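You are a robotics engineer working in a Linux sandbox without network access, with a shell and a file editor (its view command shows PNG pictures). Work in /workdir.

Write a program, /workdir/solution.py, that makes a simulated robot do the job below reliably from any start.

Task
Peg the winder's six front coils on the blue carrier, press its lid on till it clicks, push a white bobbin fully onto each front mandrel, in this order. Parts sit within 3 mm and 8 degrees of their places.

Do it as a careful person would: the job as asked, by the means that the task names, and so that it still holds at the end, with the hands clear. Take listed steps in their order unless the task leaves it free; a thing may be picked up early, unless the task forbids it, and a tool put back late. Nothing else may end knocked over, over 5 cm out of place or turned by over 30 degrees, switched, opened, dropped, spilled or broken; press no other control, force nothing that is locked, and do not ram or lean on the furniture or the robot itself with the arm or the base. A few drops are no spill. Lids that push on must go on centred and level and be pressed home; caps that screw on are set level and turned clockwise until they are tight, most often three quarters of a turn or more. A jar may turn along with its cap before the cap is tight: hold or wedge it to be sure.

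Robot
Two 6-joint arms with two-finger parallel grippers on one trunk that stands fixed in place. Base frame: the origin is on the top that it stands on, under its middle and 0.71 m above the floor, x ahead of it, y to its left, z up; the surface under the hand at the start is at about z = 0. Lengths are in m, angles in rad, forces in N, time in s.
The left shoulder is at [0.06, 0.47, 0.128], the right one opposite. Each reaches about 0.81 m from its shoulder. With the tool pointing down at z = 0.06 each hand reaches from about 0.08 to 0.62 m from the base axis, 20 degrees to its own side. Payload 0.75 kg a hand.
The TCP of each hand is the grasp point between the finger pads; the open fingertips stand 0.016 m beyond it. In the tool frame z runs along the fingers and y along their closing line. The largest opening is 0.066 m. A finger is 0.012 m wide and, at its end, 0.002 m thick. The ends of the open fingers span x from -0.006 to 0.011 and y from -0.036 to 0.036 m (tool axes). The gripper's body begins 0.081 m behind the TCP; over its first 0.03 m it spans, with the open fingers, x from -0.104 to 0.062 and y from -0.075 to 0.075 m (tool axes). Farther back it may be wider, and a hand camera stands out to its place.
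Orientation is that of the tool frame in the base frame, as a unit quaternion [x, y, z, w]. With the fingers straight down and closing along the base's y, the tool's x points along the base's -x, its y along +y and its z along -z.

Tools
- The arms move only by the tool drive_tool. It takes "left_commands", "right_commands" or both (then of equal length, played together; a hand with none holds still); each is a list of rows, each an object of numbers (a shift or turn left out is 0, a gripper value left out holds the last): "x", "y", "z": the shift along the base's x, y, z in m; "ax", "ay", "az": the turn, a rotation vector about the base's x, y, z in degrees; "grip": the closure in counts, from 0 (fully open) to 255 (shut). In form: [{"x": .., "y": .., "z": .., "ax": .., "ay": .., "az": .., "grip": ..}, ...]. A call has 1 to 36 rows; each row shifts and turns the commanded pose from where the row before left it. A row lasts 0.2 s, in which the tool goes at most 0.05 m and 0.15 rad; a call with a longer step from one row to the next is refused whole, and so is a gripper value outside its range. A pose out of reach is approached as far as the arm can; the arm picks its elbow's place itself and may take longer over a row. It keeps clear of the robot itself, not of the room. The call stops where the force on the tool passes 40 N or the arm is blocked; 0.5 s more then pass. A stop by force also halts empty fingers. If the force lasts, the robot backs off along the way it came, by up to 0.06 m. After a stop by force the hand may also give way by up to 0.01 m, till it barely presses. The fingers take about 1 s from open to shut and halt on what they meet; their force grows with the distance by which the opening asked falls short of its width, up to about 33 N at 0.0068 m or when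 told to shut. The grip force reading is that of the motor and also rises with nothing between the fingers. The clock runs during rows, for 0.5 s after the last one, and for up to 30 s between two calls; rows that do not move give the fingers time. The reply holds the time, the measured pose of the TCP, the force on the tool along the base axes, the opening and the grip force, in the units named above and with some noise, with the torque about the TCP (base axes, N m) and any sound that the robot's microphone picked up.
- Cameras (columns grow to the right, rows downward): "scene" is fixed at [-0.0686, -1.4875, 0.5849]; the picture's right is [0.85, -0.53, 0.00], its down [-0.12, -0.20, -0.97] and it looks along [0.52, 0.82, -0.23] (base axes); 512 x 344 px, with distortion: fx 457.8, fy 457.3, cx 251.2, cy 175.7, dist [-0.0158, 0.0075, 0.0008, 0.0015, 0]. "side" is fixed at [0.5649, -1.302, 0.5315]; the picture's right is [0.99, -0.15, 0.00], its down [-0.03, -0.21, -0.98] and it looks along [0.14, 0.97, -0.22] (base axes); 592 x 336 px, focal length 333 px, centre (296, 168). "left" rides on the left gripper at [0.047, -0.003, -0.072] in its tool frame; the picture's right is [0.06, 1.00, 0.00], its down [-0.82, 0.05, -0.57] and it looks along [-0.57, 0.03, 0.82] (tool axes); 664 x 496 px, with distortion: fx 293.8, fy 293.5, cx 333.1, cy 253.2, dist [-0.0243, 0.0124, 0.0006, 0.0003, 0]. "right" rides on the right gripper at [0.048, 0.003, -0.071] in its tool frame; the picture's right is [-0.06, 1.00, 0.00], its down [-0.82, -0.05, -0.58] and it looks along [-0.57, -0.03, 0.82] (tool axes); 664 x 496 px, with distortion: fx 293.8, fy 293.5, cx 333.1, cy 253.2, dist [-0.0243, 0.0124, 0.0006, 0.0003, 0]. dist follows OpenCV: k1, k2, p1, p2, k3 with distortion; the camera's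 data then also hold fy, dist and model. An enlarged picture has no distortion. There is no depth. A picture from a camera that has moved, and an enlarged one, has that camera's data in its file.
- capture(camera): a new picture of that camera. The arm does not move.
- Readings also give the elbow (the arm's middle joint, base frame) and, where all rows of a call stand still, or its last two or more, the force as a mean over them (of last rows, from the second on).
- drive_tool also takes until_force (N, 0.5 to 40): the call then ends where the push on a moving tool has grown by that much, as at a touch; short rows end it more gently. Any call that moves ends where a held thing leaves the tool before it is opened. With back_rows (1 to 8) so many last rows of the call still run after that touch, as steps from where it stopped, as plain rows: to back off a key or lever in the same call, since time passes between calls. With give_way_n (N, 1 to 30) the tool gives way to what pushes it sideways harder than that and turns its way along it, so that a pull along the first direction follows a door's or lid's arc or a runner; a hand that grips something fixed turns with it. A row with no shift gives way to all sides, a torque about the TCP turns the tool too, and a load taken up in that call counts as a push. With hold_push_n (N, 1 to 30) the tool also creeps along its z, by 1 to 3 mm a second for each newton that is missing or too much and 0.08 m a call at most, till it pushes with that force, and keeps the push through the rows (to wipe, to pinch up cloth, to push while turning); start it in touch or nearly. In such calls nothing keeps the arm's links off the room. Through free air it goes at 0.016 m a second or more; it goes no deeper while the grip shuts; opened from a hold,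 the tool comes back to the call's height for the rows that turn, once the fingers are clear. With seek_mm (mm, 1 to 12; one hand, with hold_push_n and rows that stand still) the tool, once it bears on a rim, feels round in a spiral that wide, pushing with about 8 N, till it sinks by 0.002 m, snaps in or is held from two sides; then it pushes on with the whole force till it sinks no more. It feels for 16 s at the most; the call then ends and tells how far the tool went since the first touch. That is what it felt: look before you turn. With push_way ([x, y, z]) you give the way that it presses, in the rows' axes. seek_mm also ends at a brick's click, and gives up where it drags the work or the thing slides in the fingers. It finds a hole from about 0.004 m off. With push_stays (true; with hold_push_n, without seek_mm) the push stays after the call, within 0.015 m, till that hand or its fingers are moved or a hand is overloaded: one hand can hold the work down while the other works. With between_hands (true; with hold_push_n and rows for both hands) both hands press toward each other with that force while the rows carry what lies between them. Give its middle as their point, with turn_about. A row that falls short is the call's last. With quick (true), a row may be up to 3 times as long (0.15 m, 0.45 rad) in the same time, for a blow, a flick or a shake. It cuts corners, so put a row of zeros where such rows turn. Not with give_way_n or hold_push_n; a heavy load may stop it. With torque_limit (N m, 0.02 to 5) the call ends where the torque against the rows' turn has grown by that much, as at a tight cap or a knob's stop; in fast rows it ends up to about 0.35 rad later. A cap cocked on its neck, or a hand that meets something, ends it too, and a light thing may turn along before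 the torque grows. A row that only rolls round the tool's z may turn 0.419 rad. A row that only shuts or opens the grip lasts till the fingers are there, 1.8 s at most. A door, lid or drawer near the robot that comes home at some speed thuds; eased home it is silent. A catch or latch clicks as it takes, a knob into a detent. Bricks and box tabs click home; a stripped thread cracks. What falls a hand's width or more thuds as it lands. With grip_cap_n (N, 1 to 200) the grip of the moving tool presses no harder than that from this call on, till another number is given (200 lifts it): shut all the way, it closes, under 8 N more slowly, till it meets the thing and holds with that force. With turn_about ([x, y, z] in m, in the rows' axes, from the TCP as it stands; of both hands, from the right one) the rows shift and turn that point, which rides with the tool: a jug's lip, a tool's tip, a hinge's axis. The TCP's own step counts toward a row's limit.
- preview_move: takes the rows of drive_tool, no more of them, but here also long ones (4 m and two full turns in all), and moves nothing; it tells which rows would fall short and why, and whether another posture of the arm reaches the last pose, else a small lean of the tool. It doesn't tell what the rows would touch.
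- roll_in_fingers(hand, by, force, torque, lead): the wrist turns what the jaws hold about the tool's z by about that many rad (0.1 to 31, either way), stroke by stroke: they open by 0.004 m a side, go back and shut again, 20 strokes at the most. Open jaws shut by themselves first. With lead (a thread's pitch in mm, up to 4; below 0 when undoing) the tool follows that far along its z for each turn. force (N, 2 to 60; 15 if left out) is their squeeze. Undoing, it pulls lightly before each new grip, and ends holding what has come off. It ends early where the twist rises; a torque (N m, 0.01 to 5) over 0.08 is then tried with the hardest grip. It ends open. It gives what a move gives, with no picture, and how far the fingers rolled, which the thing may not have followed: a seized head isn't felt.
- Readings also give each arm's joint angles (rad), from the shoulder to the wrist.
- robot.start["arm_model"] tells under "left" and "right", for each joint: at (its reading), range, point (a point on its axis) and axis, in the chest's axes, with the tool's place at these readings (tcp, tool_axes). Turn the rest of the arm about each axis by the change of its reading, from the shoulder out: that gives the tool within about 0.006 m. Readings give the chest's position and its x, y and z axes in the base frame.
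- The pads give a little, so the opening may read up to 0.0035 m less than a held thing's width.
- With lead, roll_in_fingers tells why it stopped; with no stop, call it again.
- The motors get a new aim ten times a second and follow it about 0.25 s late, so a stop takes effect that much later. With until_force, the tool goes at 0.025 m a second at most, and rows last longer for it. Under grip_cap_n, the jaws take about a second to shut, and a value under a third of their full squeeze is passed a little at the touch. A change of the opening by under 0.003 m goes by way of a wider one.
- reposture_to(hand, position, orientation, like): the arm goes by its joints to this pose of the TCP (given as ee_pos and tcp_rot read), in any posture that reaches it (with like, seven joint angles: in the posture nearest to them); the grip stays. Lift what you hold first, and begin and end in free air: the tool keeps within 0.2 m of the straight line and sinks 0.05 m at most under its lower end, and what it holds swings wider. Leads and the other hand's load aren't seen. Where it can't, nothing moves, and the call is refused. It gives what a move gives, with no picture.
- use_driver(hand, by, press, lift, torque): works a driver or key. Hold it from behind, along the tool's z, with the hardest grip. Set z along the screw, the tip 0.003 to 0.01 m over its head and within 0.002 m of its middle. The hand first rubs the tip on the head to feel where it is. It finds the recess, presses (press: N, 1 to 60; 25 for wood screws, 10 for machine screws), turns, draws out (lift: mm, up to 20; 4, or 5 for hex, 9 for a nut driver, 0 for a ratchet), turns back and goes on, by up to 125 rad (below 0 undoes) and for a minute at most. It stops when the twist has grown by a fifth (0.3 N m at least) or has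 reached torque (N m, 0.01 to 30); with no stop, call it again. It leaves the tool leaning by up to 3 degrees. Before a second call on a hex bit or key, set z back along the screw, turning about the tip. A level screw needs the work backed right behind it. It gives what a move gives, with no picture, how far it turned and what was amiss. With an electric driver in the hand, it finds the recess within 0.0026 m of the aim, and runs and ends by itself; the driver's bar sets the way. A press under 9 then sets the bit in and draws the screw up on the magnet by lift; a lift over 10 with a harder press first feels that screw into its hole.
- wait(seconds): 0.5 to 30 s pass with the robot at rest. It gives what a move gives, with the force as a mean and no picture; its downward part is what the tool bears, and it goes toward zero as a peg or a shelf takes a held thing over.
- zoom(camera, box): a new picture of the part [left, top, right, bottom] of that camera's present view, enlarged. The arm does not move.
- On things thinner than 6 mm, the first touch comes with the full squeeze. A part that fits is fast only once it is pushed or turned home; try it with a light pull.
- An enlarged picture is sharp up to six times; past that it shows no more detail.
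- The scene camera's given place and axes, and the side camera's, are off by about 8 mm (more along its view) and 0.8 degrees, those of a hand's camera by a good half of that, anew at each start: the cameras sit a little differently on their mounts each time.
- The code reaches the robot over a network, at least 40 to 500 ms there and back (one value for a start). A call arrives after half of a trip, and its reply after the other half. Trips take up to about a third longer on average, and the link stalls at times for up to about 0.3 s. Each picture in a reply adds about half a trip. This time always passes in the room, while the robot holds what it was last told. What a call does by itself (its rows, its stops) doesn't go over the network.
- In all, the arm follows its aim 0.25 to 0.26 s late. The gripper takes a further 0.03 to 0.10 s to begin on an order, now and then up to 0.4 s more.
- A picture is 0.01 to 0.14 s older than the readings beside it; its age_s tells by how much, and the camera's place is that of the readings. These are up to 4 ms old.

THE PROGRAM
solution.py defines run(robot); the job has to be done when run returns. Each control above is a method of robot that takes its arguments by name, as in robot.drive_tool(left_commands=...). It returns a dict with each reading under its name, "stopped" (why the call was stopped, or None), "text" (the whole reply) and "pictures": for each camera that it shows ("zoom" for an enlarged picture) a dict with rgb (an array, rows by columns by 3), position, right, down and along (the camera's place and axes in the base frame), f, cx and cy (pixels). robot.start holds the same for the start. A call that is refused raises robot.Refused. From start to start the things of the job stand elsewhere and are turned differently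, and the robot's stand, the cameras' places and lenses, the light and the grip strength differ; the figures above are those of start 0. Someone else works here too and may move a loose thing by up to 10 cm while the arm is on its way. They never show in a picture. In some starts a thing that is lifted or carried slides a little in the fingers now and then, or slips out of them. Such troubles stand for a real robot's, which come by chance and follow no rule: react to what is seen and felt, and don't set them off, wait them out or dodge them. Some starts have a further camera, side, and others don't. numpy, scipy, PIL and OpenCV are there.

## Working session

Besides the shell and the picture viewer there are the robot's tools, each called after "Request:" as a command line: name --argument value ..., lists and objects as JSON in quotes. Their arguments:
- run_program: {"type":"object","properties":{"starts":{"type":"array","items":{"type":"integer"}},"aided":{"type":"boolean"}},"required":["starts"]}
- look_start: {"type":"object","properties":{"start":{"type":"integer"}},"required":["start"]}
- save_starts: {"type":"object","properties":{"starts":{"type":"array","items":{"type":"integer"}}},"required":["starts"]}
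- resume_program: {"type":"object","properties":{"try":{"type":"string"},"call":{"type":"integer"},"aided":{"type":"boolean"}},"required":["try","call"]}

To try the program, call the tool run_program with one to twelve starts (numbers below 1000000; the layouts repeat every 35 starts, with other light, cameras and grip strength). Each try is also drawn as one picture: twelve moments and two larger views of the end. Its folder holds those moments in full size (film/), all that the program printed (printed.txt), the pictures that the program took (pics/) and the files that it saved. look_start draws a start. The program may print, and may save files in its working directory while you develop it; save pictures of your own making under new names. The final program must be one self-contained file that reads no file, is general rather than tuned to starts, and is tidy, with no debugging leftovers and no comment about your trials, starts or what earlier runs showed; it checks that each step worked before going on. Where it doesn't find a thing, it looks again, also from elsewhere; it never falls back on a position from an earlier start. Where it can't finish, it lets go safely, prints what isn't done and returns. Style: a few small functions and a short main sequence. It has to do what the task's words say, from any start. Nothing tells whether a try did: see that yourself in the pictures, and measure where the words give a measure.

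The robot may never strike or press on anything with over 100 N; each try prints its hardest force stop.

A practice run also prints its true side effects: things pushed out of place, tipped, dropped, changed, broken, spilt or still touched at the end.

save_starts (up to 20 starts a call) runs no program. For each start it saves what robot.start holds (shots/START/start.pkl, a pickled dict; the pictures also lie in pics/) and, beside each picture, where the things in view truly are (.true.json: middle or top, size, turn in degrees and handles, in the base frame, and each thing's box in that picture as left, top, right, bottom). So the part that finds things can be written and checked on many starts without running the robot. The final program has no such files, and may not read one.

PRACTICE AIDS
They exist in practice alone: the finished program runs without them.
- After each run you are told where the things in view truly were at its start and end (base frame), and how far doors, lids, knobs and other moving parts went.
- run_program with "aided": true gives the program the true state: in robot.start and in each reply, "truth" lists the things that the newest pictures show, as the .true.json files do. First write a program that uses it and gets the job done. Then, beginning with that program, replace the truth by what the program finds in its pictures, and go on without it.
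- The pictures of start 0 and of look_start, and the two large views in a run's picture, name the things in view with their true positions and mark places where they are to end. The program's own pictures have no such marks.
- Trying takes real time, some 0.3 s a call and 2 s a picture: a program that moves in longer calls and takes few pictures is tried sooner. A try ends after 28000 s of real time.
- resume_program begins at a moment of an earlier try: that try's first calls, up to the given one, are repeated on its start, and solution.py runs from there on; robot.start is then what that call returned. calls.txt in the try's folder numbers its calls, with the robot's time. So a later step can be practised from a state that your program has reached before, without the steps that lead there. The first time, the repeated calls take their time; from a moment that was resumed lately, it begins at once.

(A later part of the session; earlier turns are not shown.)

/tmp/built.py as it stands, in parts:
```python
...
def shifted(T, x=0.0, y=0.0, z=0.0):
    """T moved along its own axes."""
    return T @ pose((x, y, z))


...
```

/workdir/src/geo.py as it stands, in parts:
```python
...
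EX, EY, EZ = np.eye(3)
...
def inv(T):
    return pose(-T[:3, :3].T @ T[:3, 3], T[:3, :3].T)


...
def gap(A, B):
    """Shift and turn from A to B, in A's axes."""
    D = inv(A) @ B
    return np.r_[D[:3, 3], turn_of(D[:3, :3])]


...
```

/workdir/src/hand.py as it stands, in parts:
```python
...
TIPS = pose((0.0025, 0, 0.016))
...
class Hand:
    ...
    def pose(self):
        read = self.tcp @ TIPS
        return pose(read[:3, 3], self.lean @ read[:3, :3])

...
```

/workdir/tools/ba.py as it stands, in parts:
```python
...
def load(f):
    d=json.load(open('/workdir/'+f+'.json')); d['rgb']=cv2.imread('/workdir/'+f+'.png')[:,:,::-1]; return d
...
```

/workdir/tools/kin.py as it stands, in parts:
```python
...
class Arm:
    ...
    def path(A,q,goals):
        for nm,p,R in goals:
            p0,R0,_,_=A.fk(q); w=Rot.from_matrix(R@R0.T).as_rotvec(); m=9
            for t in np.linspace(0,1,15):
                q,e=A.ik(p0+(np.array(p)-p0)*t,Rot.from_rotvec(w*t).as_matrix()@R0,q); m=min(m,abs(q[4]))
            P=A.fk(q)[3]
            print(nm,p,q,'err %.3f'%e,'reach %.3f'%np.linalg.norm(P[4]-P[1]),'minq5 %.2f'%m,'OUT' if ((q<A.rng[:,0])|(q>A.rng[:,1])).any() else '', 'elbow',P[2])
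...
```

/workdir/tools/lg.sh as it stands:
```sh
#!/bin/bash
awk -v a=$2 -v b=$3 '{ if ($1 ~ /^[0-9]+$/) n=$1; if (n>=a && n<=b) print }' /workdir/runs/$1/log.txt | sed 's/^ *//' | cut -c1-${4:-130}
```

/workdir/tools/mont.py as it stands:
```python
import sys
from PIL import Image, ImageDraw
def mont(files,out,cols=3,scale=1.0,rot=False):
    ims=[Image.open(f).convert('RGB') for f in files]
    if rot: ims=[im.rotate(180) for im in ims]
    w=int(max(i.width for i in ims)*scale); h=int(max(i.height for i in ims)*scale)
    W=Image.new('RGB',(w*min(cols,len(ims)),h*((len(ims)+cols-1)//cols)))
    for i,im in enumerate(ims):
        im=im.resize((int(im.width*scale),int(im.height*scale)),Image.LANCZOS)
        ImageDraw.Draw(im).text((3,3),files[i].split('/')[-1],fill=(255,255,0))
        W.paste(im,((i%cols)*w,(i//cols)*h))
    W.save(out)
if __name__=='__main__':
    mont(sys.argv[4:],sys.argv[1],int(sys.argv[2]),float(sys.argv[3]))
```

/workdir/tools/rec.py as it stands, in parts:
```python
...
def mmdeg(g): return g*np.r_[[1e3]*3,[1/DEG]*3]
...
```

```bash
cd /workdir; tools/lg.sh 030_start13 548 575 140 | grep -v "^>" | grep -v " approach r" | sed 's/stopped in row \([0-9]*\).*/STOP\1/'; echo ...;  tools/lg.sh 030_start13 650 700 140 | grep -v "^>" | grep -v " approach r"| sed 's/stopped in row \([0-9]*\).*/STOP\1/'
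```

```text
approach 1 calls, miss [-0.1  0.6 -0.7  0.2  0.1 -0. ]
549 grab r t 816.4 [146.4 -80.7  22.6] F [0.3 1.4 1.4] w 34.5 0.0  
550 grab r t 817.6 [146.6 -81.1  21.9] F [-0.2  0.7  6.8] w 23.0 32.6  
551 lift r t 819.0 [147.  -81.2  39.7] F [-0.1  0.5 -2.5] w 23.0 33.1  
552 lift r t 820.5 [147.9 -77.9  98.9] F [ 0.2 -0.6 -2.9] w 23.0 33.1  
look v113 coil sh 0.72 [ 1.3 -0.2  0.  -0.2  0.8  0.1] at [144.2 -78.1  97.3]
look v114 coil sh 0.44 [ 2.4 -0.2  1.7  0.4 -6.6  0.1] at [145.7 -78.1  96. ]
look v115 coil sh 0.51 [-3.5 -0.5  7.5 -0.8  1.1  0.2] at [147.7 -78.4  90.3]
look v116 coil sh 0.36 [-3.6 -0.4  7.5 -0.8  2.3 -0.8] at [151.3 -78.3  88.2]
look v117 coil sh 0.52 [-4.9 -0.3 -2.2  0.8  2.   0.6] at [143.7 -78.1  99.9]
load [  2.1   0.1 -13.4  -0.2   0.7   0. ]
554 face r t 826.4 [ 304.1 -304.6  269.7] F [0.1 0.6 1.6] w 23.0 32.8  
look v118 coil sh 0.90 [-0.7  0.   1.1  0.2 -0.7  0. ] at [ 306.6 -302.6  266.8]
load [  1.4   0.1 -12.3  -0.1   0.1   0. ]
556 mount_bobbin r t 828.2 [ 349.7 -304.2  263.7] F [-1.5 -1.4 -0.9] w 23.0 33.1  
look v119 mandrel sh 0.74 [ 0.2 -1.3 -5.4  0.8  1.7  0.3] at [ 380.  -304.8  240.1]
approach 5 calls, miss [0.1 0.7 0.3 0.  0.1 0.1]
563 enter r t 840.5 [ 365.3 -306.3  245.6] F [-0.5 -0.1  0.9] w 23.0 33.0 STOP5
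approach 2 calls, miss [-0.3 -0.2  0.5  0.4  0.1  0.1]
566 enter r t 846.4 [ 365.3 -306.   244.8] F [1.1 0.4 0.5] w 23.0 32.5 STOP5
approach 3 calls, miss [-0.1 -0.5 -0.6  0.2  0.3 -0.4]
570 enter r t 854.1 [ 365.2 -306.6  246.4] F [-0.6  0.5 -0.7] w 23.0 32.9 STOP5
entered [ -2.6  -1.1 -16.4   0.3   0.1  -0.1]
571 slide r t 855.2 [ 365.3 -306.6  246.4] F [-14.1  -5.9   0.5] w 23.0 33.0  
572 slide r t 857.0 [ 365.4 -306.4  246.4] F [-26.4  -5.8   0.5] w 23.0 33.1  
573 slide r t 858.7 [ 365.5 -306.2  246.4] F [-9.9 -2.6 -0.6] w 22.9 33.2  
slide -> 0.0002
!! TROUBLE at 573 in mount_bobbin : a bobbin did not go onto its mandrel | 
574  r t 859.7 [ 365.5 -306.1  246.4] F [-10.9  -2.8  -0.8] w 22.9 33.1  
575  r t 861.7 [ 325.2 -306.5  249.4] F [ 2.3  1.4 -0.9] w 22.9 33.1  
look v120 coil sh 0.82 [-0.1 -0.  -0.2  0.   0.5  0.1] at [ 326.8 -305.3  246.3]
load [  1.3   0.1 -12.5  -0.1   0.6   0.2]
...
approach 5 calls, miss [ 0.1  0.6 -0.5 -0.  -0.1  0.1]
652 enter r t 985.1 [ 366.8 -407.6  240.5] F [-5.8 -0.2  1.2] w 23.1 33.1 STOP5
approach 4 calls, miss [-0.2 -0.1  0.2 -0.  -0.   0.4]
657 enter r t 995.0 [ 367.  -405.8  240.4] F [-7.   0.5  1.2] w 23.1 33.0 STOP5
approach 4 calls, miss [ 0.1 -0.5 -0.3 -0.1  0.2 -0.1]
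662 enter r t 1004.7 [ 366.9 -406.5  238.8] F [-5.8  0.4 -0.2] w 23.0 32.9 STOP5
approach 4 calls, miss [ 0.1  0.3 -0.8  0.1 -0.1  0.1]
667 enter r t 1014.5 [ 367.  -407.7  237.7] F [-5.1 -0.6  0.1] w 23.0 33.1 STOP5
entered [  1.8  -0.6 -16.8   0.    0.    0.3]
668 slide r t 1015.7 [ 367.1 -407.7  237.6] F [-14.9  -2.6   0.4] w 23.0 32.8  
669 slide r t 1017.5 [ 370.3 -410.   237.1] F [-15.3  -1.2   0. ] w 22.3 33.2  
670 slide r t 1018.6 [ 370.6 -409.8  236.9] F [-26.3  -2.5  -1. ] w 22.3 33.5  
671 slide r t 1020.4 [ 370.7 -409.4  236.9] F [-18.4  -3.    0. ] w 22.2 33.1  
slide -> 0.0036
!! TROUBLE at 671 in mount_bobbin : a bobbin did not go onto its mandrel | 
672  r t 1021.4 [ 370.7 -409.1  236.7] F [-19.7  -2.9  -0.5] w 22.2 33.0  
673  r t 1023.3 [ 330.1 -407.9  238.4] F [1.9 1.1 0.1] w 22.2 33.1  
look v130 coil sh 0.77 [-0.6  0.7 -2.1 -6.2 -0.7  1.5] at [ 330.7 -406.5  235.9]
load [ -0.1   0.8 -14.   -5.8   0.5   1.9]
675 face r t 1025.0 [ 309.1 -406.   260.2] F [ 0.1 -0.9 -3.8] w 22.2 33.2  
look v131 coil sh 0.89 [-0.1 -0.9 -0.  -3.  -0.  -1.6] at [ 310.1 -406.1  257.7]
load [ -0.1  -0.1 -14.   -8.7   0.3   0.3]
677 mount_bobbin r t 1026.7 [ 353.6 -405.6  260.5] F [-1.8 -1.1 -1.3] w 22.2 32.8  
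look v132 mandrel sh 0.66 [-4.   0.3  1.7  0.6 -0.6  0.3] at [ 389.6 -405.9  240.9]
approach 2 calls, miss [-0.4 -0.3  0.2 -0.3  0.2 -0. ]
681 enter r t 1033.0 [ 370.8 -407.6  240.6] F [-7.1 -0.1 -0.5] w 22.2 33.2  
entered [  0.2  -1.2 -15.   -0.3   0.2   0.2]
682 slide r t 1034.2 [ 371.  -407.6  240.5] F [-28.2  -1.7   0.6] w 22.2 33.1  
683 slide r t 1035.7 [ 370.9 -407.4  240.5] F [-7.4  0.8 -0.3] w 22.2 32.6 STOP4
slide -> 0.0001
!! TROUBLE at 683 in mount_bobbin : a bobbin did not go onto its mandrel | ght hand): the force on the tool passed its limit 
684  r t 1036.6 [ 370.8 -407.4  240.4] F [-2.5  0.3  0.3] w 22.2 32.6  
685  r t 1038.6 [ 331.5 -402.7  241.6] F [ 3.3  2.3 -0.6] w 21.9 33.0  
look v133 coil sh 0.87 [-0.   0.  -0.  -0.2  0.  -0.2] at [ 332.4 -402.5  239.5]
load [ -0.2  -0.1 -14.   -8.9   0.3   0. ]
687 face r t 1040.4 [ 307.8 -406.4  262.2] F [1.  2.3 0.6] w 22.1 33.3  
look v134 coil sh 0.92 [ 0.  -0.  -0.  -0.  -0.   0.1] at [ 308.4 -405.3  260. ]
load [ -0.2  -0.1 -14.   -8.9   0.3   0.1]
689 mount_bobbin r t 1042.1 [ 353.8 -408.4  261.8] F [-1.8 -1.3 -1.1] w 22.1 33.1  
look v135 mandrel sh 0.64 [-1.6 -0.   1.8  0.5 -0.6  0.3] at [ 389.8 -406.   240.4]
approach 2 calls, miss [ 0.  -0.1  0.6 -0.1 -0.3  0.1]
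693 enter r t 1048.5 [ 372.7 -405.6  242. ] F [-4.1 -1.1 -1.1] w 22.1 32.8  
entered [ -0.6   0.7 -13.1  -0.2  -0.3  -0. ]
694 slide r t 1049.6 [ 374.9 -404.6  241.3] F [-5.7 -0.3 -0.9] w 22.1 33.3  
695 slide r t 1051.3 [ 376.2 -404.5  241.2] F [-9.4 -0.1 -1. ] w 22.1 33.4  
696 slide r t 1052.5 [ 377.3 -404.5  241. ] F [-17.6   0.6  -0.2] w 22.1 32.9  
697 slide r t 1053.7 [ 378.9 -404.1  241. ] F [-17.3  -0.1  -0.6] w 22.1 33.0  
698 slide r t 1054.8 [ 380.7 -404.3  240.5] F [-17.3   0.5  -0.8] w 22.1 33.3  
699 slide r t 1056.0 [ 382.6 -404.1  240.6] F [-17.7  -1.7   0.1] w 22.1 32.9  
700 slide r t 1057.1 [ 384.5 -404.1  240.5] F [-18.4  -0.8  -1. ] w 22.1 33.2  
```

```bash
cd /workdir; cat > tools/mounts.py <<'E'
import sys,glob,pickle; sys.path[:0]=['/workdir/src','/workdir/tools']
from job import *
from rec import mmdeg
np.set_printoptions(precision=1,suppress=True,linewidth=190,floatmode='fixed',sign=' ')
def tcp(r,h): return pose(r[h+'_ee_pos'],Rotation.from_quat(r[h+'_tcp_rot']).as_matrix())@TIPS
def onplane(e,T,x):
    seen=shifted(T,z=0.01)[:3,3]; eye=e['camera'][:3,3]
    return eye+(seen-eye)*(x+0.01-eye[0])/(seen-eye)[0]-EX*0.01
R=[]
for d in sorted(sum([glob.glob('/workdir/runs/%s*'%a) for a in sys.argv[1:]],[])):
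    L=pickle.load(open(d+'/log.pkl','rb'))['log']; first={}
    for i,e in enumerate(L):
        if e.get('kind_')=='mandrel' and i+2<len(L) and L[i+1]['tag']=='approach':
            h=e['hand']; ld=e['load']; st=e['guess'][:3,3]; M=onplane(e,e['found'],st[0])
            key=[k for k in first if k[0]==h and abs(k[1]-st[1])<.03]; key=key[0] if key else (h,st[1]); retry=key in first; st0=first.setdefault(key,st)
            P=lambda k:tcp(L[k]['r'],h)
            lean=(e['camera']@inv(e['eye']))[:3,:3]@tcp(e['r'],h)[:3,:3].T
            far=lambda k:shifted(pose(P(k)[:3,3],lean@P(k)[:3,:3])@ld,z=0.019)[:3,3]-EX*0.019
            j=i+1; pecks=[]
            while L[j]['tag'] in('approach','enter'):
                if L[j]['tag']=='enter': pecks.append(far(j)-st0)
                j+=1
            k=j
            while L[k+1]['tag']=='slide': k+=1
            ok=L[j]['tag']=='slide' and (far(k)-st0)[0]>-0.009
            R.append(dict(run=d[14:],n=e['n'],h=h,y=st[1],share=e['share'],M=M-st0,raw=e['found'][:3,3]-st0,st=st-st0,pecks=np.array(pecks),ok=ok,end=far(k)-st0,retry=retry,view=e['view'],load=mmdeg(gap(np.eye(4),ld))))
pickle.dump(R,open('/tmp/mounts.pkl','wb'))
G=[r for r in R if r['ok']]
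T=np.array([r['pecks'][-1] for r in G])*1e3; M=np.array([r['M'] for r in G])*1e3; raw=np.array([r['raw'] for r in G])*1e3
print(len(R),len(G))
for w in 0,.25,.5,.75,1: E=(T-w*M)[:,1:]; print(w,'mean',E.mean(0),'std',E.std(0).round(2).tolist(),'max',np.abs(E-E.mean(0)).max(0))
E=(T-raw)[:,1:]; print('raw',E.mean(0),E.std(0).round(2).tolist())
print('engaged depth past tip',np.percentile(T[:,0]+18,[0,5,25,50,75,95,100]))
miss=np.concatenate([r['pecks'][:len(r['pecks'])-r['ok'],0] for r in R])*1e3+18; print('miss depth',np.percentile(miss,[0,5,25,50,75,95,100]))
print('end',np.percentile([r['end'][0]*1e3 for r in G],[0,5,25,50,75,95,100]))
E
python tools/mounts.py 029 030; python - <<'E'
import pickle,numpy as np
np.set_printoptions(precision=1,suppress=True,linewidth=220,floatmode='fixed',sign=' ')
R=pickle.load(open('/tmp/mounts.pkl','rb'))
for r in R:
    if not r['ok'] or r['retry'] or len(r['pecks'])>4:
        print(r['run'],r['n'],r['h'][0],int(r['y']*1e3),'v%d'%r['view'],'%.2f'%r['share'],'M',r['M'][1:]*1e3,'ok' if r['ok'] else 'NO','end%.1f'%(r['end'][0]*1e3),' '.join('%.1f(%.1f,%.1f)'%(p[0]*1e3+18,p[1]*1e3,p[2]*1e3) for p in r['pecks']))
E
```

```text
122 113
0 mean [-0.1  0.4] std [0.66, 0.87] max [ 3.7  4.9]
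0.25 mean [-0.0  0.5] std [0.63, 0.83] max [ 3.3  4.5]
0.5 mean [-0.0  0.6] std [0.66, 0.83] max [ 2.8  4.2]
0.75 mean [ 0.0  0.6] std [0.75, 0.88] max [ 2.4  3.8]
1 mean [ 0.0  0.7] std [0.87, 0.97] max [ 2.4  3.4]
raw [ 0.0  1.0] [0.85, 1.07]
engaged depth past tip [ 1.1  2.2  3.3  3.8  4.3  5.0  5.3]
miss depth [-0.9 -0.4 -0.0  0.7  1.1  1.6  3.0]
end [ 0.5  1.0  2.3  2.9  3.5  6.1  7.2]
029_start11 376 l 140 v82 0.67 M [-0.5 -1.0] ok end1.8 0.1(-0.9,-0.1) -0.0(-1.5,-0.1) 0.2(0.2,-1.5) 0.0(-2.3,1.1) 0.1(-2.8,-1.6) 2.3(0.2,1.1)
029_start19 502 r -363 v101 0.71 M [ 0.2  1.2] ok end1.6 -0.0(0.4,0.9) -0.0(-0.1,0.5) -0.0(1.1,0.3) 0.1(-1.0,3.2) 4.0(-1.5,0.0)
029_start9 311 l 142 v67 0.76 M [-0.7 -1.1] ok end2.2 0.3(-1.9,-0.5) 0.3(-1.0,-0.4) 0.2(-0.1,-0.6) 0.2(-2.3,0.2) 0.4(-1.5,-1.6) 4.1(0.4,1.1)
030_start13 557 r -303 v119 0.74 M [-1.7  0.4] NO end-16.1 1.7(-1.6,2.0) 1.7(-1.4,1.2) 1.6(-2.0,2.8)
030_start13 580 r -304 v122 0.72 M [-1.5  0.0] ok end3.0 1.3(-1.2,-0.4) 1.3(-1.7,1.0) 1.2(-2.1,2.1) 1.2(0.5,2.1) 1.8(-1.1,-0.2)
030_start13 636 r -405 v129 0.69 M [-1.1 -1.1] NO end-13.1 0.8(-0.8,1.3) 0.9(0.5,-0.5) 1.0(-0.9,0.4) 1.2(0.9,0.3) 1.1(0.1,-1.4) 1.2(-1.2,-2.4)
030_start13 678 r -406 v132 0.66 M [-0.2  3.2] NO end-14.9 3.0(-1.5,1.1)
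030_start13 690 r -406 v135 0.64 M [-0.3  2.7] ok end4.2 4.9(0.5,2.7)
030_start21 543 r -363 v101 0.74 M [ 0.4  0.8] NO end-14.0 0.9(-0.3,0.5) 1.0(0.4,1.9) 1.0(-0.2,2.9) 0.9(2.1,1.3) 1.1(1.3,-0.1)
030_start21 572 r -363 v108 0.85 M [-0.2 -0.2] NO end-17.9 0.1(1.5,0.4) 0.1(0.7,0.7) 0.2(-0.6,1.7) 0.1(1.2,2.1) 0.8(1.1,-0.9) 0.1(0.2,-0.1)
030_start21 599 r -363 v111 0.84 M [-1.2 -1.5] NO end-18.2 -0.3(-0.6,1.3) -0.2(-0.4,0.4) -0.3(-0.8,0.8) -0.4(0.5,1.4) -0.3(0.6,-2.1) -0.1(-2.0,-0.4)
030_start21 639 r -363 v114 0.88 M [-1.5 -1.6] NO end-18.5 -0.4(0.6,-2.1) -0.2(-0.4,-0.3) -0.2(-1.5,1.2) -0.3(0.0,1.2) -0.3(0.6,-0.8) -0.4(-0.9,-1.5)
030_start21 670 r -364 v117 0.76 M [-2.2 -2.1] NO end-18.2 -0.2(-0.9,-1.4) -0.2(-1.1,0.1) -0.3(-1.9,0.2) -0.4(-0.5,1.1) -0.2(-1.7,-0.9) -0.1(-3.1,-0.5)
030_start21 700 r -364 v120 0.79 M [-1.9 -1.7] ok end0.8 -0.4(-0.2,-0.7) -0.4(-1.1,-1.0) 0.0(-1.9,1.1) -0.3(-0.5,0.3) -0.5(0.1,-3.4) 1.1(-3.8,-4.4)
030_start34 559 r -393 v115 0.71 M [-0.1 -0.4] NO end-17.4 0.6(-0.4,-0.2) 0.6(-0.9,0.2) 0.9(-0.8,-0.0) 0.8(0.5,1.3) 0.9(0.8,-1.9) 0.8(-2.0,-0.2)
030_start34 597 r -393 v126 0.72 M [ 0.0  0.1] ok end2.5 3.2(-0.5,1.6)
```

```bash
cd /workdir; tools/lg.sh 030_start21 536 738 140 | grep -E "^look|^load|slide|entered" | cut -c1-100 | awk '!/sh 0.[0-5]/' | head -48; cd runs/030_start21; python ../../tools/mont.py /tmp/m.png 3 0.7 v100.jpg v101.jpg v107.jpg v108.jpg v119.jpg v120.jpg
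```

```text
look v099 coil sh 0.90 [ 0.8 -1.2  0.  -0.3  0.5 -0. ] at [ 226.8 -313.6  103.1]
load [  0.6  -0.1 -13.   -0.5   0.4  -0.5]
look v100 coil sh 0.79 [-0.5 -0.2  1.  -0.6 -1.1 -0.1] at [ 302.2 -362.5  244.2]
load [  0.1  -0.2 -12.   -1.1  -0.6  -0.6]
look v101 mandrel sh 0.74 [-0.6  0.2 -1.  -1.1 -0.1 -0.2] at [ 378.6 -363.   224.6]
entered [  0.5   1.  -16.9  -0.   -0.1   0.2]
561 slide r t 788.6 [ 359.1 -362.3  226.4] F [-19.1  -2.8   0.5] w 22.8 33.1  
562 slide r t 790.2 [ 360.4 -360.9  226.1] F [-19.5  -1.   -0.1] w 22.7 33.1  
563 slide r t 791.2 [ 362.  -359.7  225.7] F [-22.6  -0.7   0.4] w 22.0 33.4  
564 slide r t 792.4 [ 362.3 -359.6  225.5] F [-32.6  -2.    0.6] w 22.0 33.0  
565 slide r t 794.0 [ 361.8 -359.2  225.3] F [-14.   -0.8  -0.9] w 22.0 33.1  
slide -> 0.0034
look v102 coil sh 0.63 [ 0.8 -1.4 -3.8  2.6  1.6 -3.1] at [ 320.8 -363.4  224.2]
load [  1.   -1.7 -15.8   1.6   0.9  -3.7]
look v107 coil sh 0.75 [-1.   0.5  1.5  2.7 -1.5  1.3] at [ 301.7 -363.7  245.8]
load [  0.   -1.2 -14.3   4.3  -0.7  -2.5]
look v108 mandrel sh 0.85 [ 1.1 -0.5 -1.9 -0.8 -0.1 -0.3] at [ 377.7 -363.6  223.4]
look v109 coil sh 0.76 [-0.2  0.9  0.1  3.3  0.   2.3] at [ 321.3 -365.5  224.6]
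load [ -0.1  -0.3 -14.1   7.6  -0.8  -0.2]
look v110 coil sh 0.86 [-0.   0.3 -0.1  0.9  0.   0.5] at [ 300.7 -363.3  245.7]
load [ -0.1  -0.1 -14.1   8.5  -0.8   0.3]
look v111 mandrel sh 0.84 [ 2.2 -1.5 -2.5 -0.8  0.1 -0.7] at [ 377.1 -364.7  222. ]
look v112 coil sh 0.86 [-0.3 -0.  -0.   0.   0.1 -0.1] at [ 321.  -371.9  225.5]
load [ -0.4  -0.1 -14.2   8.5  -0.7   0.2]
look v113 coil sh 0.89 [-0.1  0.   0.   0.1 -0.   0.2] at [ 301.8 -362.6  244.7]
load [ -0.5  -0.1 -14.1   8.7  -0.7   0.4]
look v114 mandrel sh 0.88 [ 1.4 -1.2 -2.5 -0.7  0.1 -0.8] at [ 377.1 -365.   221.9]
look v115 coil sh 0.83 [-0.3 -0.  -0.   0.   0.  -0.2] at [ 320.2 -370.6  223.2]
load [ -0.8  -0.1 -14.2   8.7  -0.7   0.2]
look v116 coil sh 0.81 [-0.2  0.   0.1  0.2 -0.   0.2] at [ 301.5 -364.1  246.2]
load [ -1.   -0.1 -14.    8.9  -0.7   0.4]
look v117 mandrel sh 0.76 [ 1.2 -1.2 -1.1  0.1  0.  -0.5] at [ 378.5 -365.4  221.7]
look v118 coil sh 0.88 [-0.3 -0.  -0.1 -0.  -0.  -0.2] at [ 320.1 -372.8  225.2]
load [ -1.2  -0.1 -14.1   8.9  -0.7   0.2]
look v119 coil sh 0.83 [-0.1  0.   0.1  0.2 -0.   0.2] at [ 301.8 -363.5  245.8]
load [ -1.4  -0.1 -14.    9.   -0.8   0.4]
look v120 mandrel sh 0.79 [ 0.3 -0.3 -0.9  0.1 -0.  -0.6] at [ 378.7 -365.2  222.1]
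entered [  2.7  -1.9 -16.9   0.4   0.5   0.2]
722 slide r t 1036.9 [ 361.4 -367.2  222. ] F [-3.3 -1.3 -0.8] w 21.9 33.3  
723 slide r t 1038.5 [ 363.5 -367.9  222.9] F [-5.5  1.3 -3.1] w 21.9 32.9  
724 slide r t 1039.5 [ 364.8 -368.1  222.3] F [-11.1  -1.1  -2.4] w 21.9 32.8  
725 slide r t 1040.6 [ 365.9 -368.2  222.2] F [-17.4  -4.3  -0.2] w 21.9 33.1  
726 slide r t 1041.6 [ 367.1 -368.1  222.2] F [-17.2  -4.2   0.4] w 21.9 32.6  
727 slide r t 1042.6 [ 369.  -368.4  221.8] F [-17.3  -2.5  -0.2] w 21.9 33.4  
728 slide r t 1043.6 [ 371.6 -368.6  221.8] F [-18.3  -2.7  -1.5] w 21.9 33.2  
729 slide r t 1044.6 [ 373.5 -368.6  221.9] F [-17.4  -2.6  -1.3] w 21.9 32.7  
730 slide r t 1045.6 [ 376.5 -368.4  221.8] F [-13.4  -2.4  -1.6] w 21.9 33.2  
731 slide r t 1046.6 [ 378.7 -368.7  222. ] F [-14.5  -3.6  -2.2] w 21.9 33.1  
```

View /tmp/m.png

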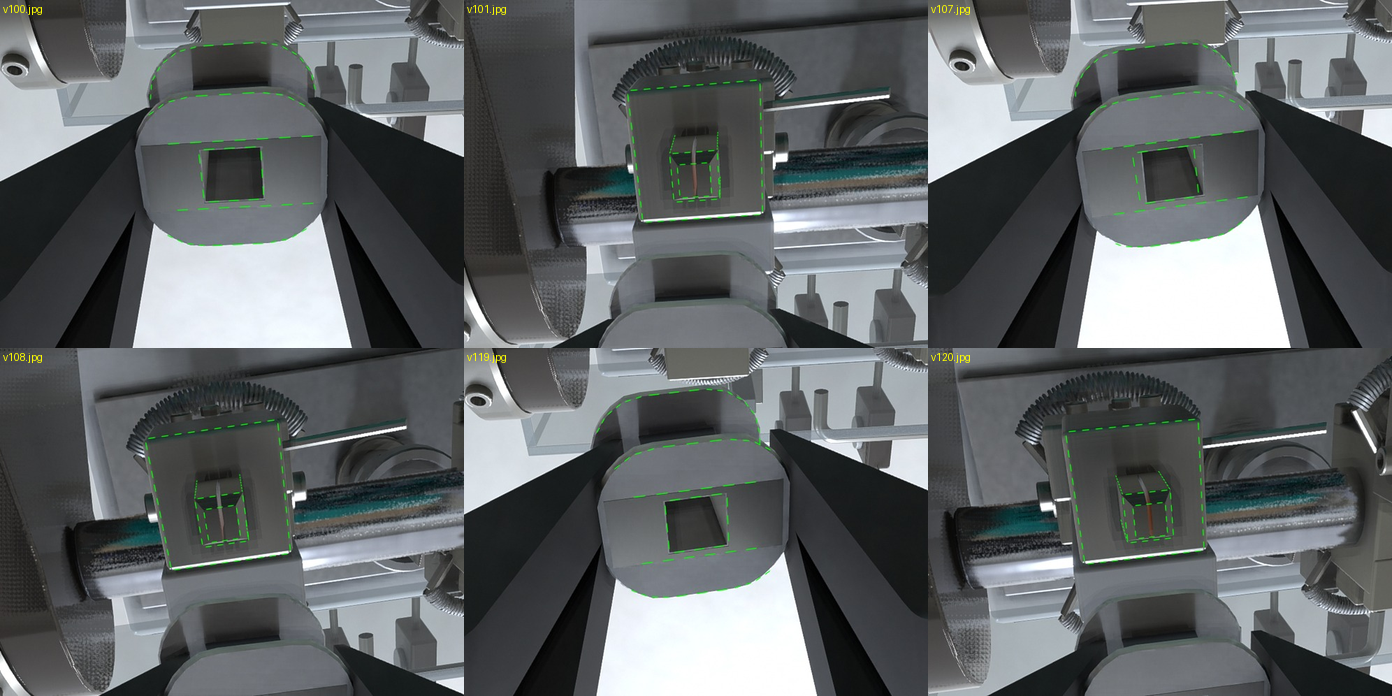

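```bash
cd /workdir; cat > /tmp/ml.py <<'E'
import pickle,numpy as np
from scipy.optimize import minimize
from scipy.special import ndtr
np.set_printoptions(precision=2,suppress=True,linewidth=220)
R=[r for r in pickle.load(open('/tmp/mounts.pkl','rb')) if not r['retry']]
g=np.linspace(-3.5,3.5,29); E=np.stack(np.meshgrid(g,g),-1).reshape(-1,2); W=np.exp(-(E**2).sum(1)/2); W/=W.sum()
def nll(p,R):
    b,s,c,w,n=p[:2],np.abs(p[2:4]),p[4],p[5:7],0.35; t=0
    for r in R:
        C=b+w*r['M'][1:]*1e3+E*s; L=np.ones(len(E))
        for k,q in enumerate(r['pecks']):
            pr=ndtr((c-np.abs(q[1:]*1e3-C))/n).prod(1)*.98+.01
            L*=pr if (r['ok'] and k==len(r['pecks'])-1) else 1-pr
        t-=np.log(L@W)
    return t
for name,S in ('all',R),('left',[r for r in R if r['h']=='left']),('right',[r for r in R if r['h']=='right']),('far',[r for r in R if r['y']<-.3]):
    o=minimize(nll,[0,.5,.7,.7,1.5,.5,.5],args=(S,),method='Nelder-Mead',options=dict(maxfev=1500,xatol=.02,fatol=.01)); print(name,len(S),'b',o.x[:2],'s',o.x[2:4],'c %.2f'%o.x[4],'w',o.x[5:],round(o.fun,1))
for lo,hi in (.09,.2),(0,.09),(-.15,0),(-.25,-.15),(-.33,-.25),(-.5,-.33):
    S=[r for r in R if lo<r['y']<=hi]; P=np.array([(r['pecks'][0]-r['M']/2)[1:]*1e3 for r in S]); print(lo,len(S),'pecks %.1f'%np.mean([len(r['pecks']) for r in S]),'first',P.mean(0),P.std(0),'M',np.mean([r['M'][1:]*1e3 for r in S],0),np.std([r['M'][1:]*1e3 for r in S],0))
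E
python /tmp/ml.py; python - <<'E'
import pickle,numpy as np
np.set_printoptions(precision=2,suppress=True,linewidth=220)
L=pickle.load(open('/workdir/runs/030_start21/log.pkl','rb'))['log']
for e in L:
    if e['tag'] in('mount_bobbin','enter') and e['kind']=='move' and e['n']<600:
        h='left' if 'left_commands' in e['kw'] else 'right'; print(e['n'],e['tag'][:5],np.array(e['r'][h+'_ee_pos']),np.array(e['r'][h+'_joint angles']))
E
```

```text
all 113 b [0.01 0.68] s [0.47 0.9 ] c 1.74 w [-0.43 -0.56] 88.0
left 38 b [0.01 0.95] s [0.13 0.39] c 1.59 w [-0.57 -0.49] 18.0
right 75 b [0.01 0.54] s [0.72 1.01] c 1.79 w [-0.31 -0.57] 65.9
far 19 b [0.03 0.25] s [1.15 1.26] c 2.05 w [-0.54 -2.33] 22.6
0.09 17 pecks 1.7 first [-0.23  0.44] [0.64 0.56] M [-0.24 -0.42] [0.65 0.65]
0 19 pecks 1.5 first [-0.28  0.75] [0.55 0.51] M [-0.11 -0.04] [0.46 0.75]
-0.15 21 pecks 1.4 first [ 0.21 -0.03] [0.54 0.53] M [ 0.1  -0.22] [0.65 0.77]
-0.25 19 pecks 1.5 first [0.24 0.31] [0.51 0.52] M [ 0.05 -0.34] [0.71 0.79]
-0.33 19 pecks 1.7 first [0.43 0.49] [0.67 0.59] M [-0.07 -0.21] [0.99 0.75]
-0.5 18 pecks 2.6 first [0.01 0.51] [0.55 0.68] M [-0.18 -0.33] [1.03 0.57]
74 enter [0.22 0.05 0.03] [1.2  0.49 0.   1.54 0.02 1.14 1.18]
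106 enter [0.18 0.05 0.05] [ 1.31  0.45  0.    1.56 -0.03  1.21  1.34]
110 enter [0.18 0.05 0.03] [ 1.31  0.47  0.    1.58 -0.03  1.16  1.34]
141 enter [0.21 0.01 0.03] [ 1.27  0.56  0.    1.42 -0.02  1.08  1.23]
173 enter [0.17 0.01 0.03] [ 1.36  0.55  0.    1.44 -0.05  1.11  1.34]
201 enter [ 0.22 -0.04  0.03] [ 1.23  0.46  0.    1.6  -0.03  1.04  1.22]
232 enter [ 0.18 -0.04  0.03] [ 1.32  0.43  0.    1.65 -0.02  1.03  1.29]
309 mount [0.36 0.13 0.26] [ 1.28  0.17  0.    1.98 -1.73  1.37  2.16]
314 enter [0.38 0.13 0.23] [ 1.24  0.23  0.    1.98 -1.77  1.35  2.23]
319 enter [0.38 0.13 0.23] [ 1.24  0.23  0.    1.98 -1.77  1.34  2.23]
371 mount [0.36 0.03 0.25] [ 1.34  0.44  0.    1.54 -1.64  1.39  1.98]
375 enter [0.38 0.03 0.23] [ 1.31  0.48  0.    1.55 -1.67  1.36  2.04]
378 enter [0.38 0.03 0.23] [ 1.31  0.49  0.    1.54 -1.66  1.37  2.04]
381 enter [0.38 0.03 0.23] [ 1.31  0.49  0.    1.54 -1.66  1.36  2.03]
388 enter [0.38 0.03 0.23] [ 1.31  0.48  0.    1.55 -1.67  1.36  2.04]
421 mount [ 0.34 -0.06  0.25] [ 1.37  0.3   0.    1.76 -1.66  1.36  2.04]
426 enter [ 0.36 -0.06  0.23] [ 1.33  0.34  0.    1.78 -1.7   1.32  2.1 ]
470 mount [ 0.34 -0.17  0.25] [ 1.3   0.02  0.    2.18 -1.73  1.31  2.18]
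474 enter [ 0.36 -0.16  0.23] [ 1.24  0.07  0.    2.19 -1.78  1.25  2.24]
507 mount [ 0.34 -0.26  0.25] [ 1.17 -0.28  0.    2.5  -1.84  1.21  2.23]
511 enter [ 0.36 -0.26  0.23] [ 1.09 -0.2   0.    2.52 -1.94  1.17  2.34]
542 mount [ 0.34 -0.36  0.25] [ 0.88 -0.64  0.    2.72 -1.91  0.93  2.14]
546 enter [ 0.36 -0.36  0.23] [ 0.81 -0.52  0.    2.73 -2.06  0.93  2.32]
549 enter [ 0.36 -0.36  0.23] [ 0.79 -0.53  0.    2.73 -2.08  0.92  2.34]
553 enter [ 0.36 -0.36  0.23] [ 0.8  -0.53  0.    2.73 -2.07  0.92  2.32]
556 enter [ 0.36 -0.36  0.23] [ 0.8  -0.52  0.    2.73 -2.07  0.92  2.32]
560 enter [ 0.36 -0.36  0.23] [ 0.8  -0.52  0.    2.73 -2.08  0.93  2.34]
571 mount [ 0.34 -0.36  0.25] [ 0.77 -0.69  0.    2.74 -2.04  0.76  2.24]
574 enter [ 0.36 -0.36  0.23] [ 0.69 -0.57  0.    2.76 -2.25  0.76  2.46]
577 enter [ 0.36 -0.36  0.23] [ 0.68 -0.57  0.    2.76 -2.27  0.76  2.48]
580 enter [ 0.36 -0.36  0.23] [ 0.68 -0.57  0.    2.76 -2.27  0.78  2.48]
583 enter [ 0.36 -0.36  0.23] [ 0.68 -0.58  0.    2.76 -2.26  0.76  2.47]
589 enter [ 0.36 -0.36  0.23] [ 0.69 -0.56  0.    2.76 -2.26  0.79  2.48]
592 enter [ 0.36 -0.36  0.23] [ 0.68 -0.58  0.    2.76 -2.27  0.76  2.48]
598 mount [ 0.35 -0.37  0.24] [ 0.66 -0.73  0.    2.76 -2.17  0.61  2.28]
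```

```bash
cd /workdir; n=$(grep -m1 "passed its limit" runs/030_start18/log.txt | awk '{print $1}'); tools/lg.sh 030_start18 $((n-12)) $((n+4)) 120 | grep -v approach; echo; tools/lg.sh 030_start34 8 24 130 | grep -v "^>"; tools/lg.sh 030_start34 294 318 150 | grep -v "^>"| grep -v " approach r"; tools/lg.sh 030_start20 92 98 130
```

```text
541 slide r t 773.8 [ 423.6 -277.7  227.8] F [-15.9  -1.4  -0.7] w 23.0 30.0  
542 slide r t 774.8 [ 424.8 -277.7  227.7] F [-17.   -2.6  -0.3] w 23.0 29.6  
543 slide r t 775.8 [ 425.7 -277.6  227.9] F [-16.5  -3.4   0.1] w 23.0 29.9  
544 slide r t 776.8 [ 428.  -277.7  227.6] F [-17.2  -3.9   0.8] w 23.0 30.1  
545 slide r t 777.8 [ 429.8 -277.8  227.5] F [-17.2  -3.7   0.2] w 23.0 29.9  
546 slide r t 778.8 [ 431.9 -277.7  227.5] F [-18.5  -3.9   0.9] w 23.0 30.0  
547 slide r t 779.8 [ 435.5 -277.7  227.4] F [-12.   -1.3   0.4] w 23.0 30.2  
548 slide r t 780.8 [ 436.7 -277.6  227.6] F [-16.7  -4.    0.6] w 23.0 30.7  
549 slide r t 781.8 [ 436.8 -277.7  227.6] F [-23.3  -6.8  -0.4] w 22.8 29.7  
550 slide r t 782.8 [ 437.9 -277.5  227.5] F [-25.1  -5.3   1.1] w 22.8 30.0  
551 slide r t 783.8 [ 440.  -277.4  227.4] F [-27.6  -8.2   1.4] w 22.1 30.1  
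552 slide r t 784.8 [ 440.1 -277.4  227.4] F [-36.7 -10.4   1.7] w 21.7 29.9  
553 slide r t 785.5 [ 440.1 -277.5  227.4] F [ 1.2 -0.2  0.7] w 21.7 30.2 stopped in row 1 (right hand): the force on th
slide -> 0.0212
554 let_go r t 786.5 [ 439.4 -276.7  227.6] F [-1.1 -0.2  0.5] w 35.0 0.1  
555 let_go r t 788.4 [ 404.9 -277.2  228.7] F [ 2.1  1.9 -1. ] w 35.0 0.1  
556 face r t 789.9 [ 363.8 -277.6  228.5] F [1.  2.3 0.2] w 44.9 0.0  
look v100 coil sh 0.92 [ 0.2 -1.3  4.2 -0.3  1.6 -0.1] at [ 439.9 -278.7  225. ]
part on [ 0.2 -1.3  0.2 -0.3  1.6 -0.1]
> fit_bobbin r call 557
> take r bobbin call 557
> find r bobbin call 557

8 face r t 16.3 [ 291.1 -373.   249.7] F [ 0.5 -0.1  1.5] w 45.2 0.1  
find_fingers -> 1.0000
look v004 coil sh 0.93 [  7.  -27.9 -18.9   4.2   1.6   2.9] at [ 396.1 -397.9  220. ]
11 face r t 18.4 [ 306.7 -391.3  250.1] F [-1.2  0.6 -1.3] w 45.2 0.1  
look v005 coil sh 0.85 [ 0.3  0.4 -2.2 -0.1 -0.   0.3] at [ 396.1 -392.2  223.4]
look v006 coil sh 0.03 [ -8.5  15.5 -12.9  -0.3  -0.6   3. ] at [ 383.3 -477.   231.8]
14 hover r t 22.9 [238.5 -91.5 163.7] F [-2.1 -3.5 -1.3] w 45.2 0.0  
sightings [(238, -93)] tray 0.288
look v007 lid sh 0.85 [-2.7 -0.4  4.7  2.2  4.2 -0.1] at [238.8 -95.7  42.3]
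!! TROUBLE at 16 in lean_for : the lid lies out of reach | 
17  r t 24.7 [238.8 -90.  163.3] F [-1.1 -1.7 -0.8] w 52.9 0.0  
18  r t 26.6 [232.8 -87.8 204.4] F [-0.6 -0.4 -2.9] w 52.9 0.0  
19 hover r t 27.6 [236.6 -89.8 167.3] F [1.9 4.5 0.3] w 52.9 0.0  
sightings [(237, -93)] tray 0.290
look v008 lid sh 0.82 [-1.5 -0.2  5.4  2.3  0.3 -0.5] at [238.1 -94.7  41.6]
lean 50
23 grab r t 32.2 [228.9 -55.6  71.5] F [ 1.3  7.8 -1. ] w 52.9 0.1  
look v009 lid sh 0.81 [-6.6 -0.5 -4.4 -1.3 -1.1 -0.7] at [ 244.3 -100.    46.1]
294 let_go r t 430.4 [204.2  57.3  88.4] F [ 0.7 -0.4 -2.5] w 53.1 0.0  
295 hover r t 434.3 [ 227.  -379.1  186.1] F [2.1 1.5 1.8] w 53.1 0.0  
sightings [(198, -348), (214, -392), (226, -429), (237, -334), (251, -376), (266, -417), (450, -486)] tray 0.296
look v057 coil sh 0.16 [ -1.1 -13.3  -8.4  -0.4   1.   90.1] at [ 436.7 -487.1   33.4]
look v058 coil sh 0.81 [  1.6  -2.4  -0.1   3.1   2.6 159.9] at [ 264.4 -420.4   25.1]
lean 30
300 grab r t 438.1 [ 247.2 -433.6   70.3] F [ 0.5 -0.4  2. ] w 35.3 0.1  
look v059 coil sh 0.65 [-9.7  0.7 -1.4 -2.1 -2.   0.4] at [ 279.4 -419.9   29.3]
approach 1 calls, miss [-0.8 -0.2  0.5 -0.3 -0.1 -0.5]
303 grab r t 442.7 [ 274.  -423.6   30.7] F [ 0.2 -0.4  1.5] w 35.3 0.1  
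304 grab r t 443.9 [ 273.8 -423.7   30.3] F [ 0.7 -0.9  3.5] w 23.3 33.9  
305 lift r t 445.4 [ 273.4 -421.7   47.7] F [-1.4  1.  -3. ] w 23.3 33.4  
306 lift r t 446.4 [ 244.6 -424.    49. ] F [ 2.2 -1.4 -0.2] w 23.3 33.6  ["right hand out of reach, approached as far as the arm can: row 2 (row 2: t
!! TROUBLE at 306 in lift : the right hand did not get where it was sent | 
307  r t 447.2 [ 244.3 -424.    48.8] F [ 2.4 -1.2 -0.5] w 23.3 32.9  
308  r t 449.1 [ 220.8 -428.6   76.6] F [ 0.   0.7 -3.6] w 23.3 32.7  
look v060 coil sh 0.96 [-3.8  0.6  0.2  0.4  0.   0.8] at [ 228.9 -423.9   74.1]
load [-9.5  0.1 -9.3  0.6 30.1  1.2]
310 hand_over_bobbin r t 451.4 [ 203.7 -428.7  137.5] F [-1.8 -1.5 -1.9] w 23.3 33.0  
311 put_down r t 455.2 [137.3 -78.4  45.5] F [1.2 0.8 1.7] w 23.3 33.4  
312 put_down r t 456.5 [137.3 -79.   40.5] F [ 0.8 -0.3  1.5] w 23.3 33.4  
313 put_down r t 460.0 [136.7 -79.3  18.9] F [ 0.2 -0.1  2.1] w 23.3 33.1 stopped in row 14 (right hand): the force on the tool changed by as much as 
314 let_go r t 461.0 [136.6 -79.4  18.9] F [ 0.  -0.6 -0.2] w 35.5 0.0  
315 let_go r t 462.9 [120.8 -79.1  46.6] F [ 0.3 -0.9 -3. ] w 35.5 0.1  
316 rest r t 467.4 [ 233.5 -363.1  324.7] F [0.  1.8 0.8] w 35.5 0.1  
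317 hover l t 471.0 [146.7 -29.7 161.6] F [-2.   6.  -1.4] w 34.5 0.0  
sightings [(140, -54), (185, 72), (193, 16), (251, -286), (424, -107), (452, -61)] tray 0.314
look v061 coil sh 0.70 [-3.7  1.2 11.8 -0.3  2.2 75.6] at [141.2 -57.7  13.2]
lean 0
92 hover l t 169.3 [203.   10.4 167.6] F [-1.2  4.7  0.1] w 22.3 31.2  
sightings [(199, 11)] tray 0.360
look v020 carrier sh 0.71 [-2.8 -2.1  0.6  0.3 -1.4 -0.7] at [202.8   8.9  29.4]
95 peg_coil l t 173.4 [192.8  58.3  70.9] F [ 0.  -0.3  1.6] w 22.3 30.8  
look v021 coil sh 0.89 [-0.8  0.1 -0.9  0.6  0.7  0.3] at [192.8  57.8  69.1]
load [ -1.7   0.  -15.2   1.    0.9   0.1]
look v022 carrier sh 0.53 [ 1.5 -1.7 -0.4 -0.3 -0.4  0.6] at [198.4   7.9  29.8]
!! TROUBLE at 97 in peg_coil : the carrier was not seen where it was expected | 
98  l t 176.6 [193.1  58.7  69.7] F [-0.1 -0.4  1.4] w 22.3 31.2  
```

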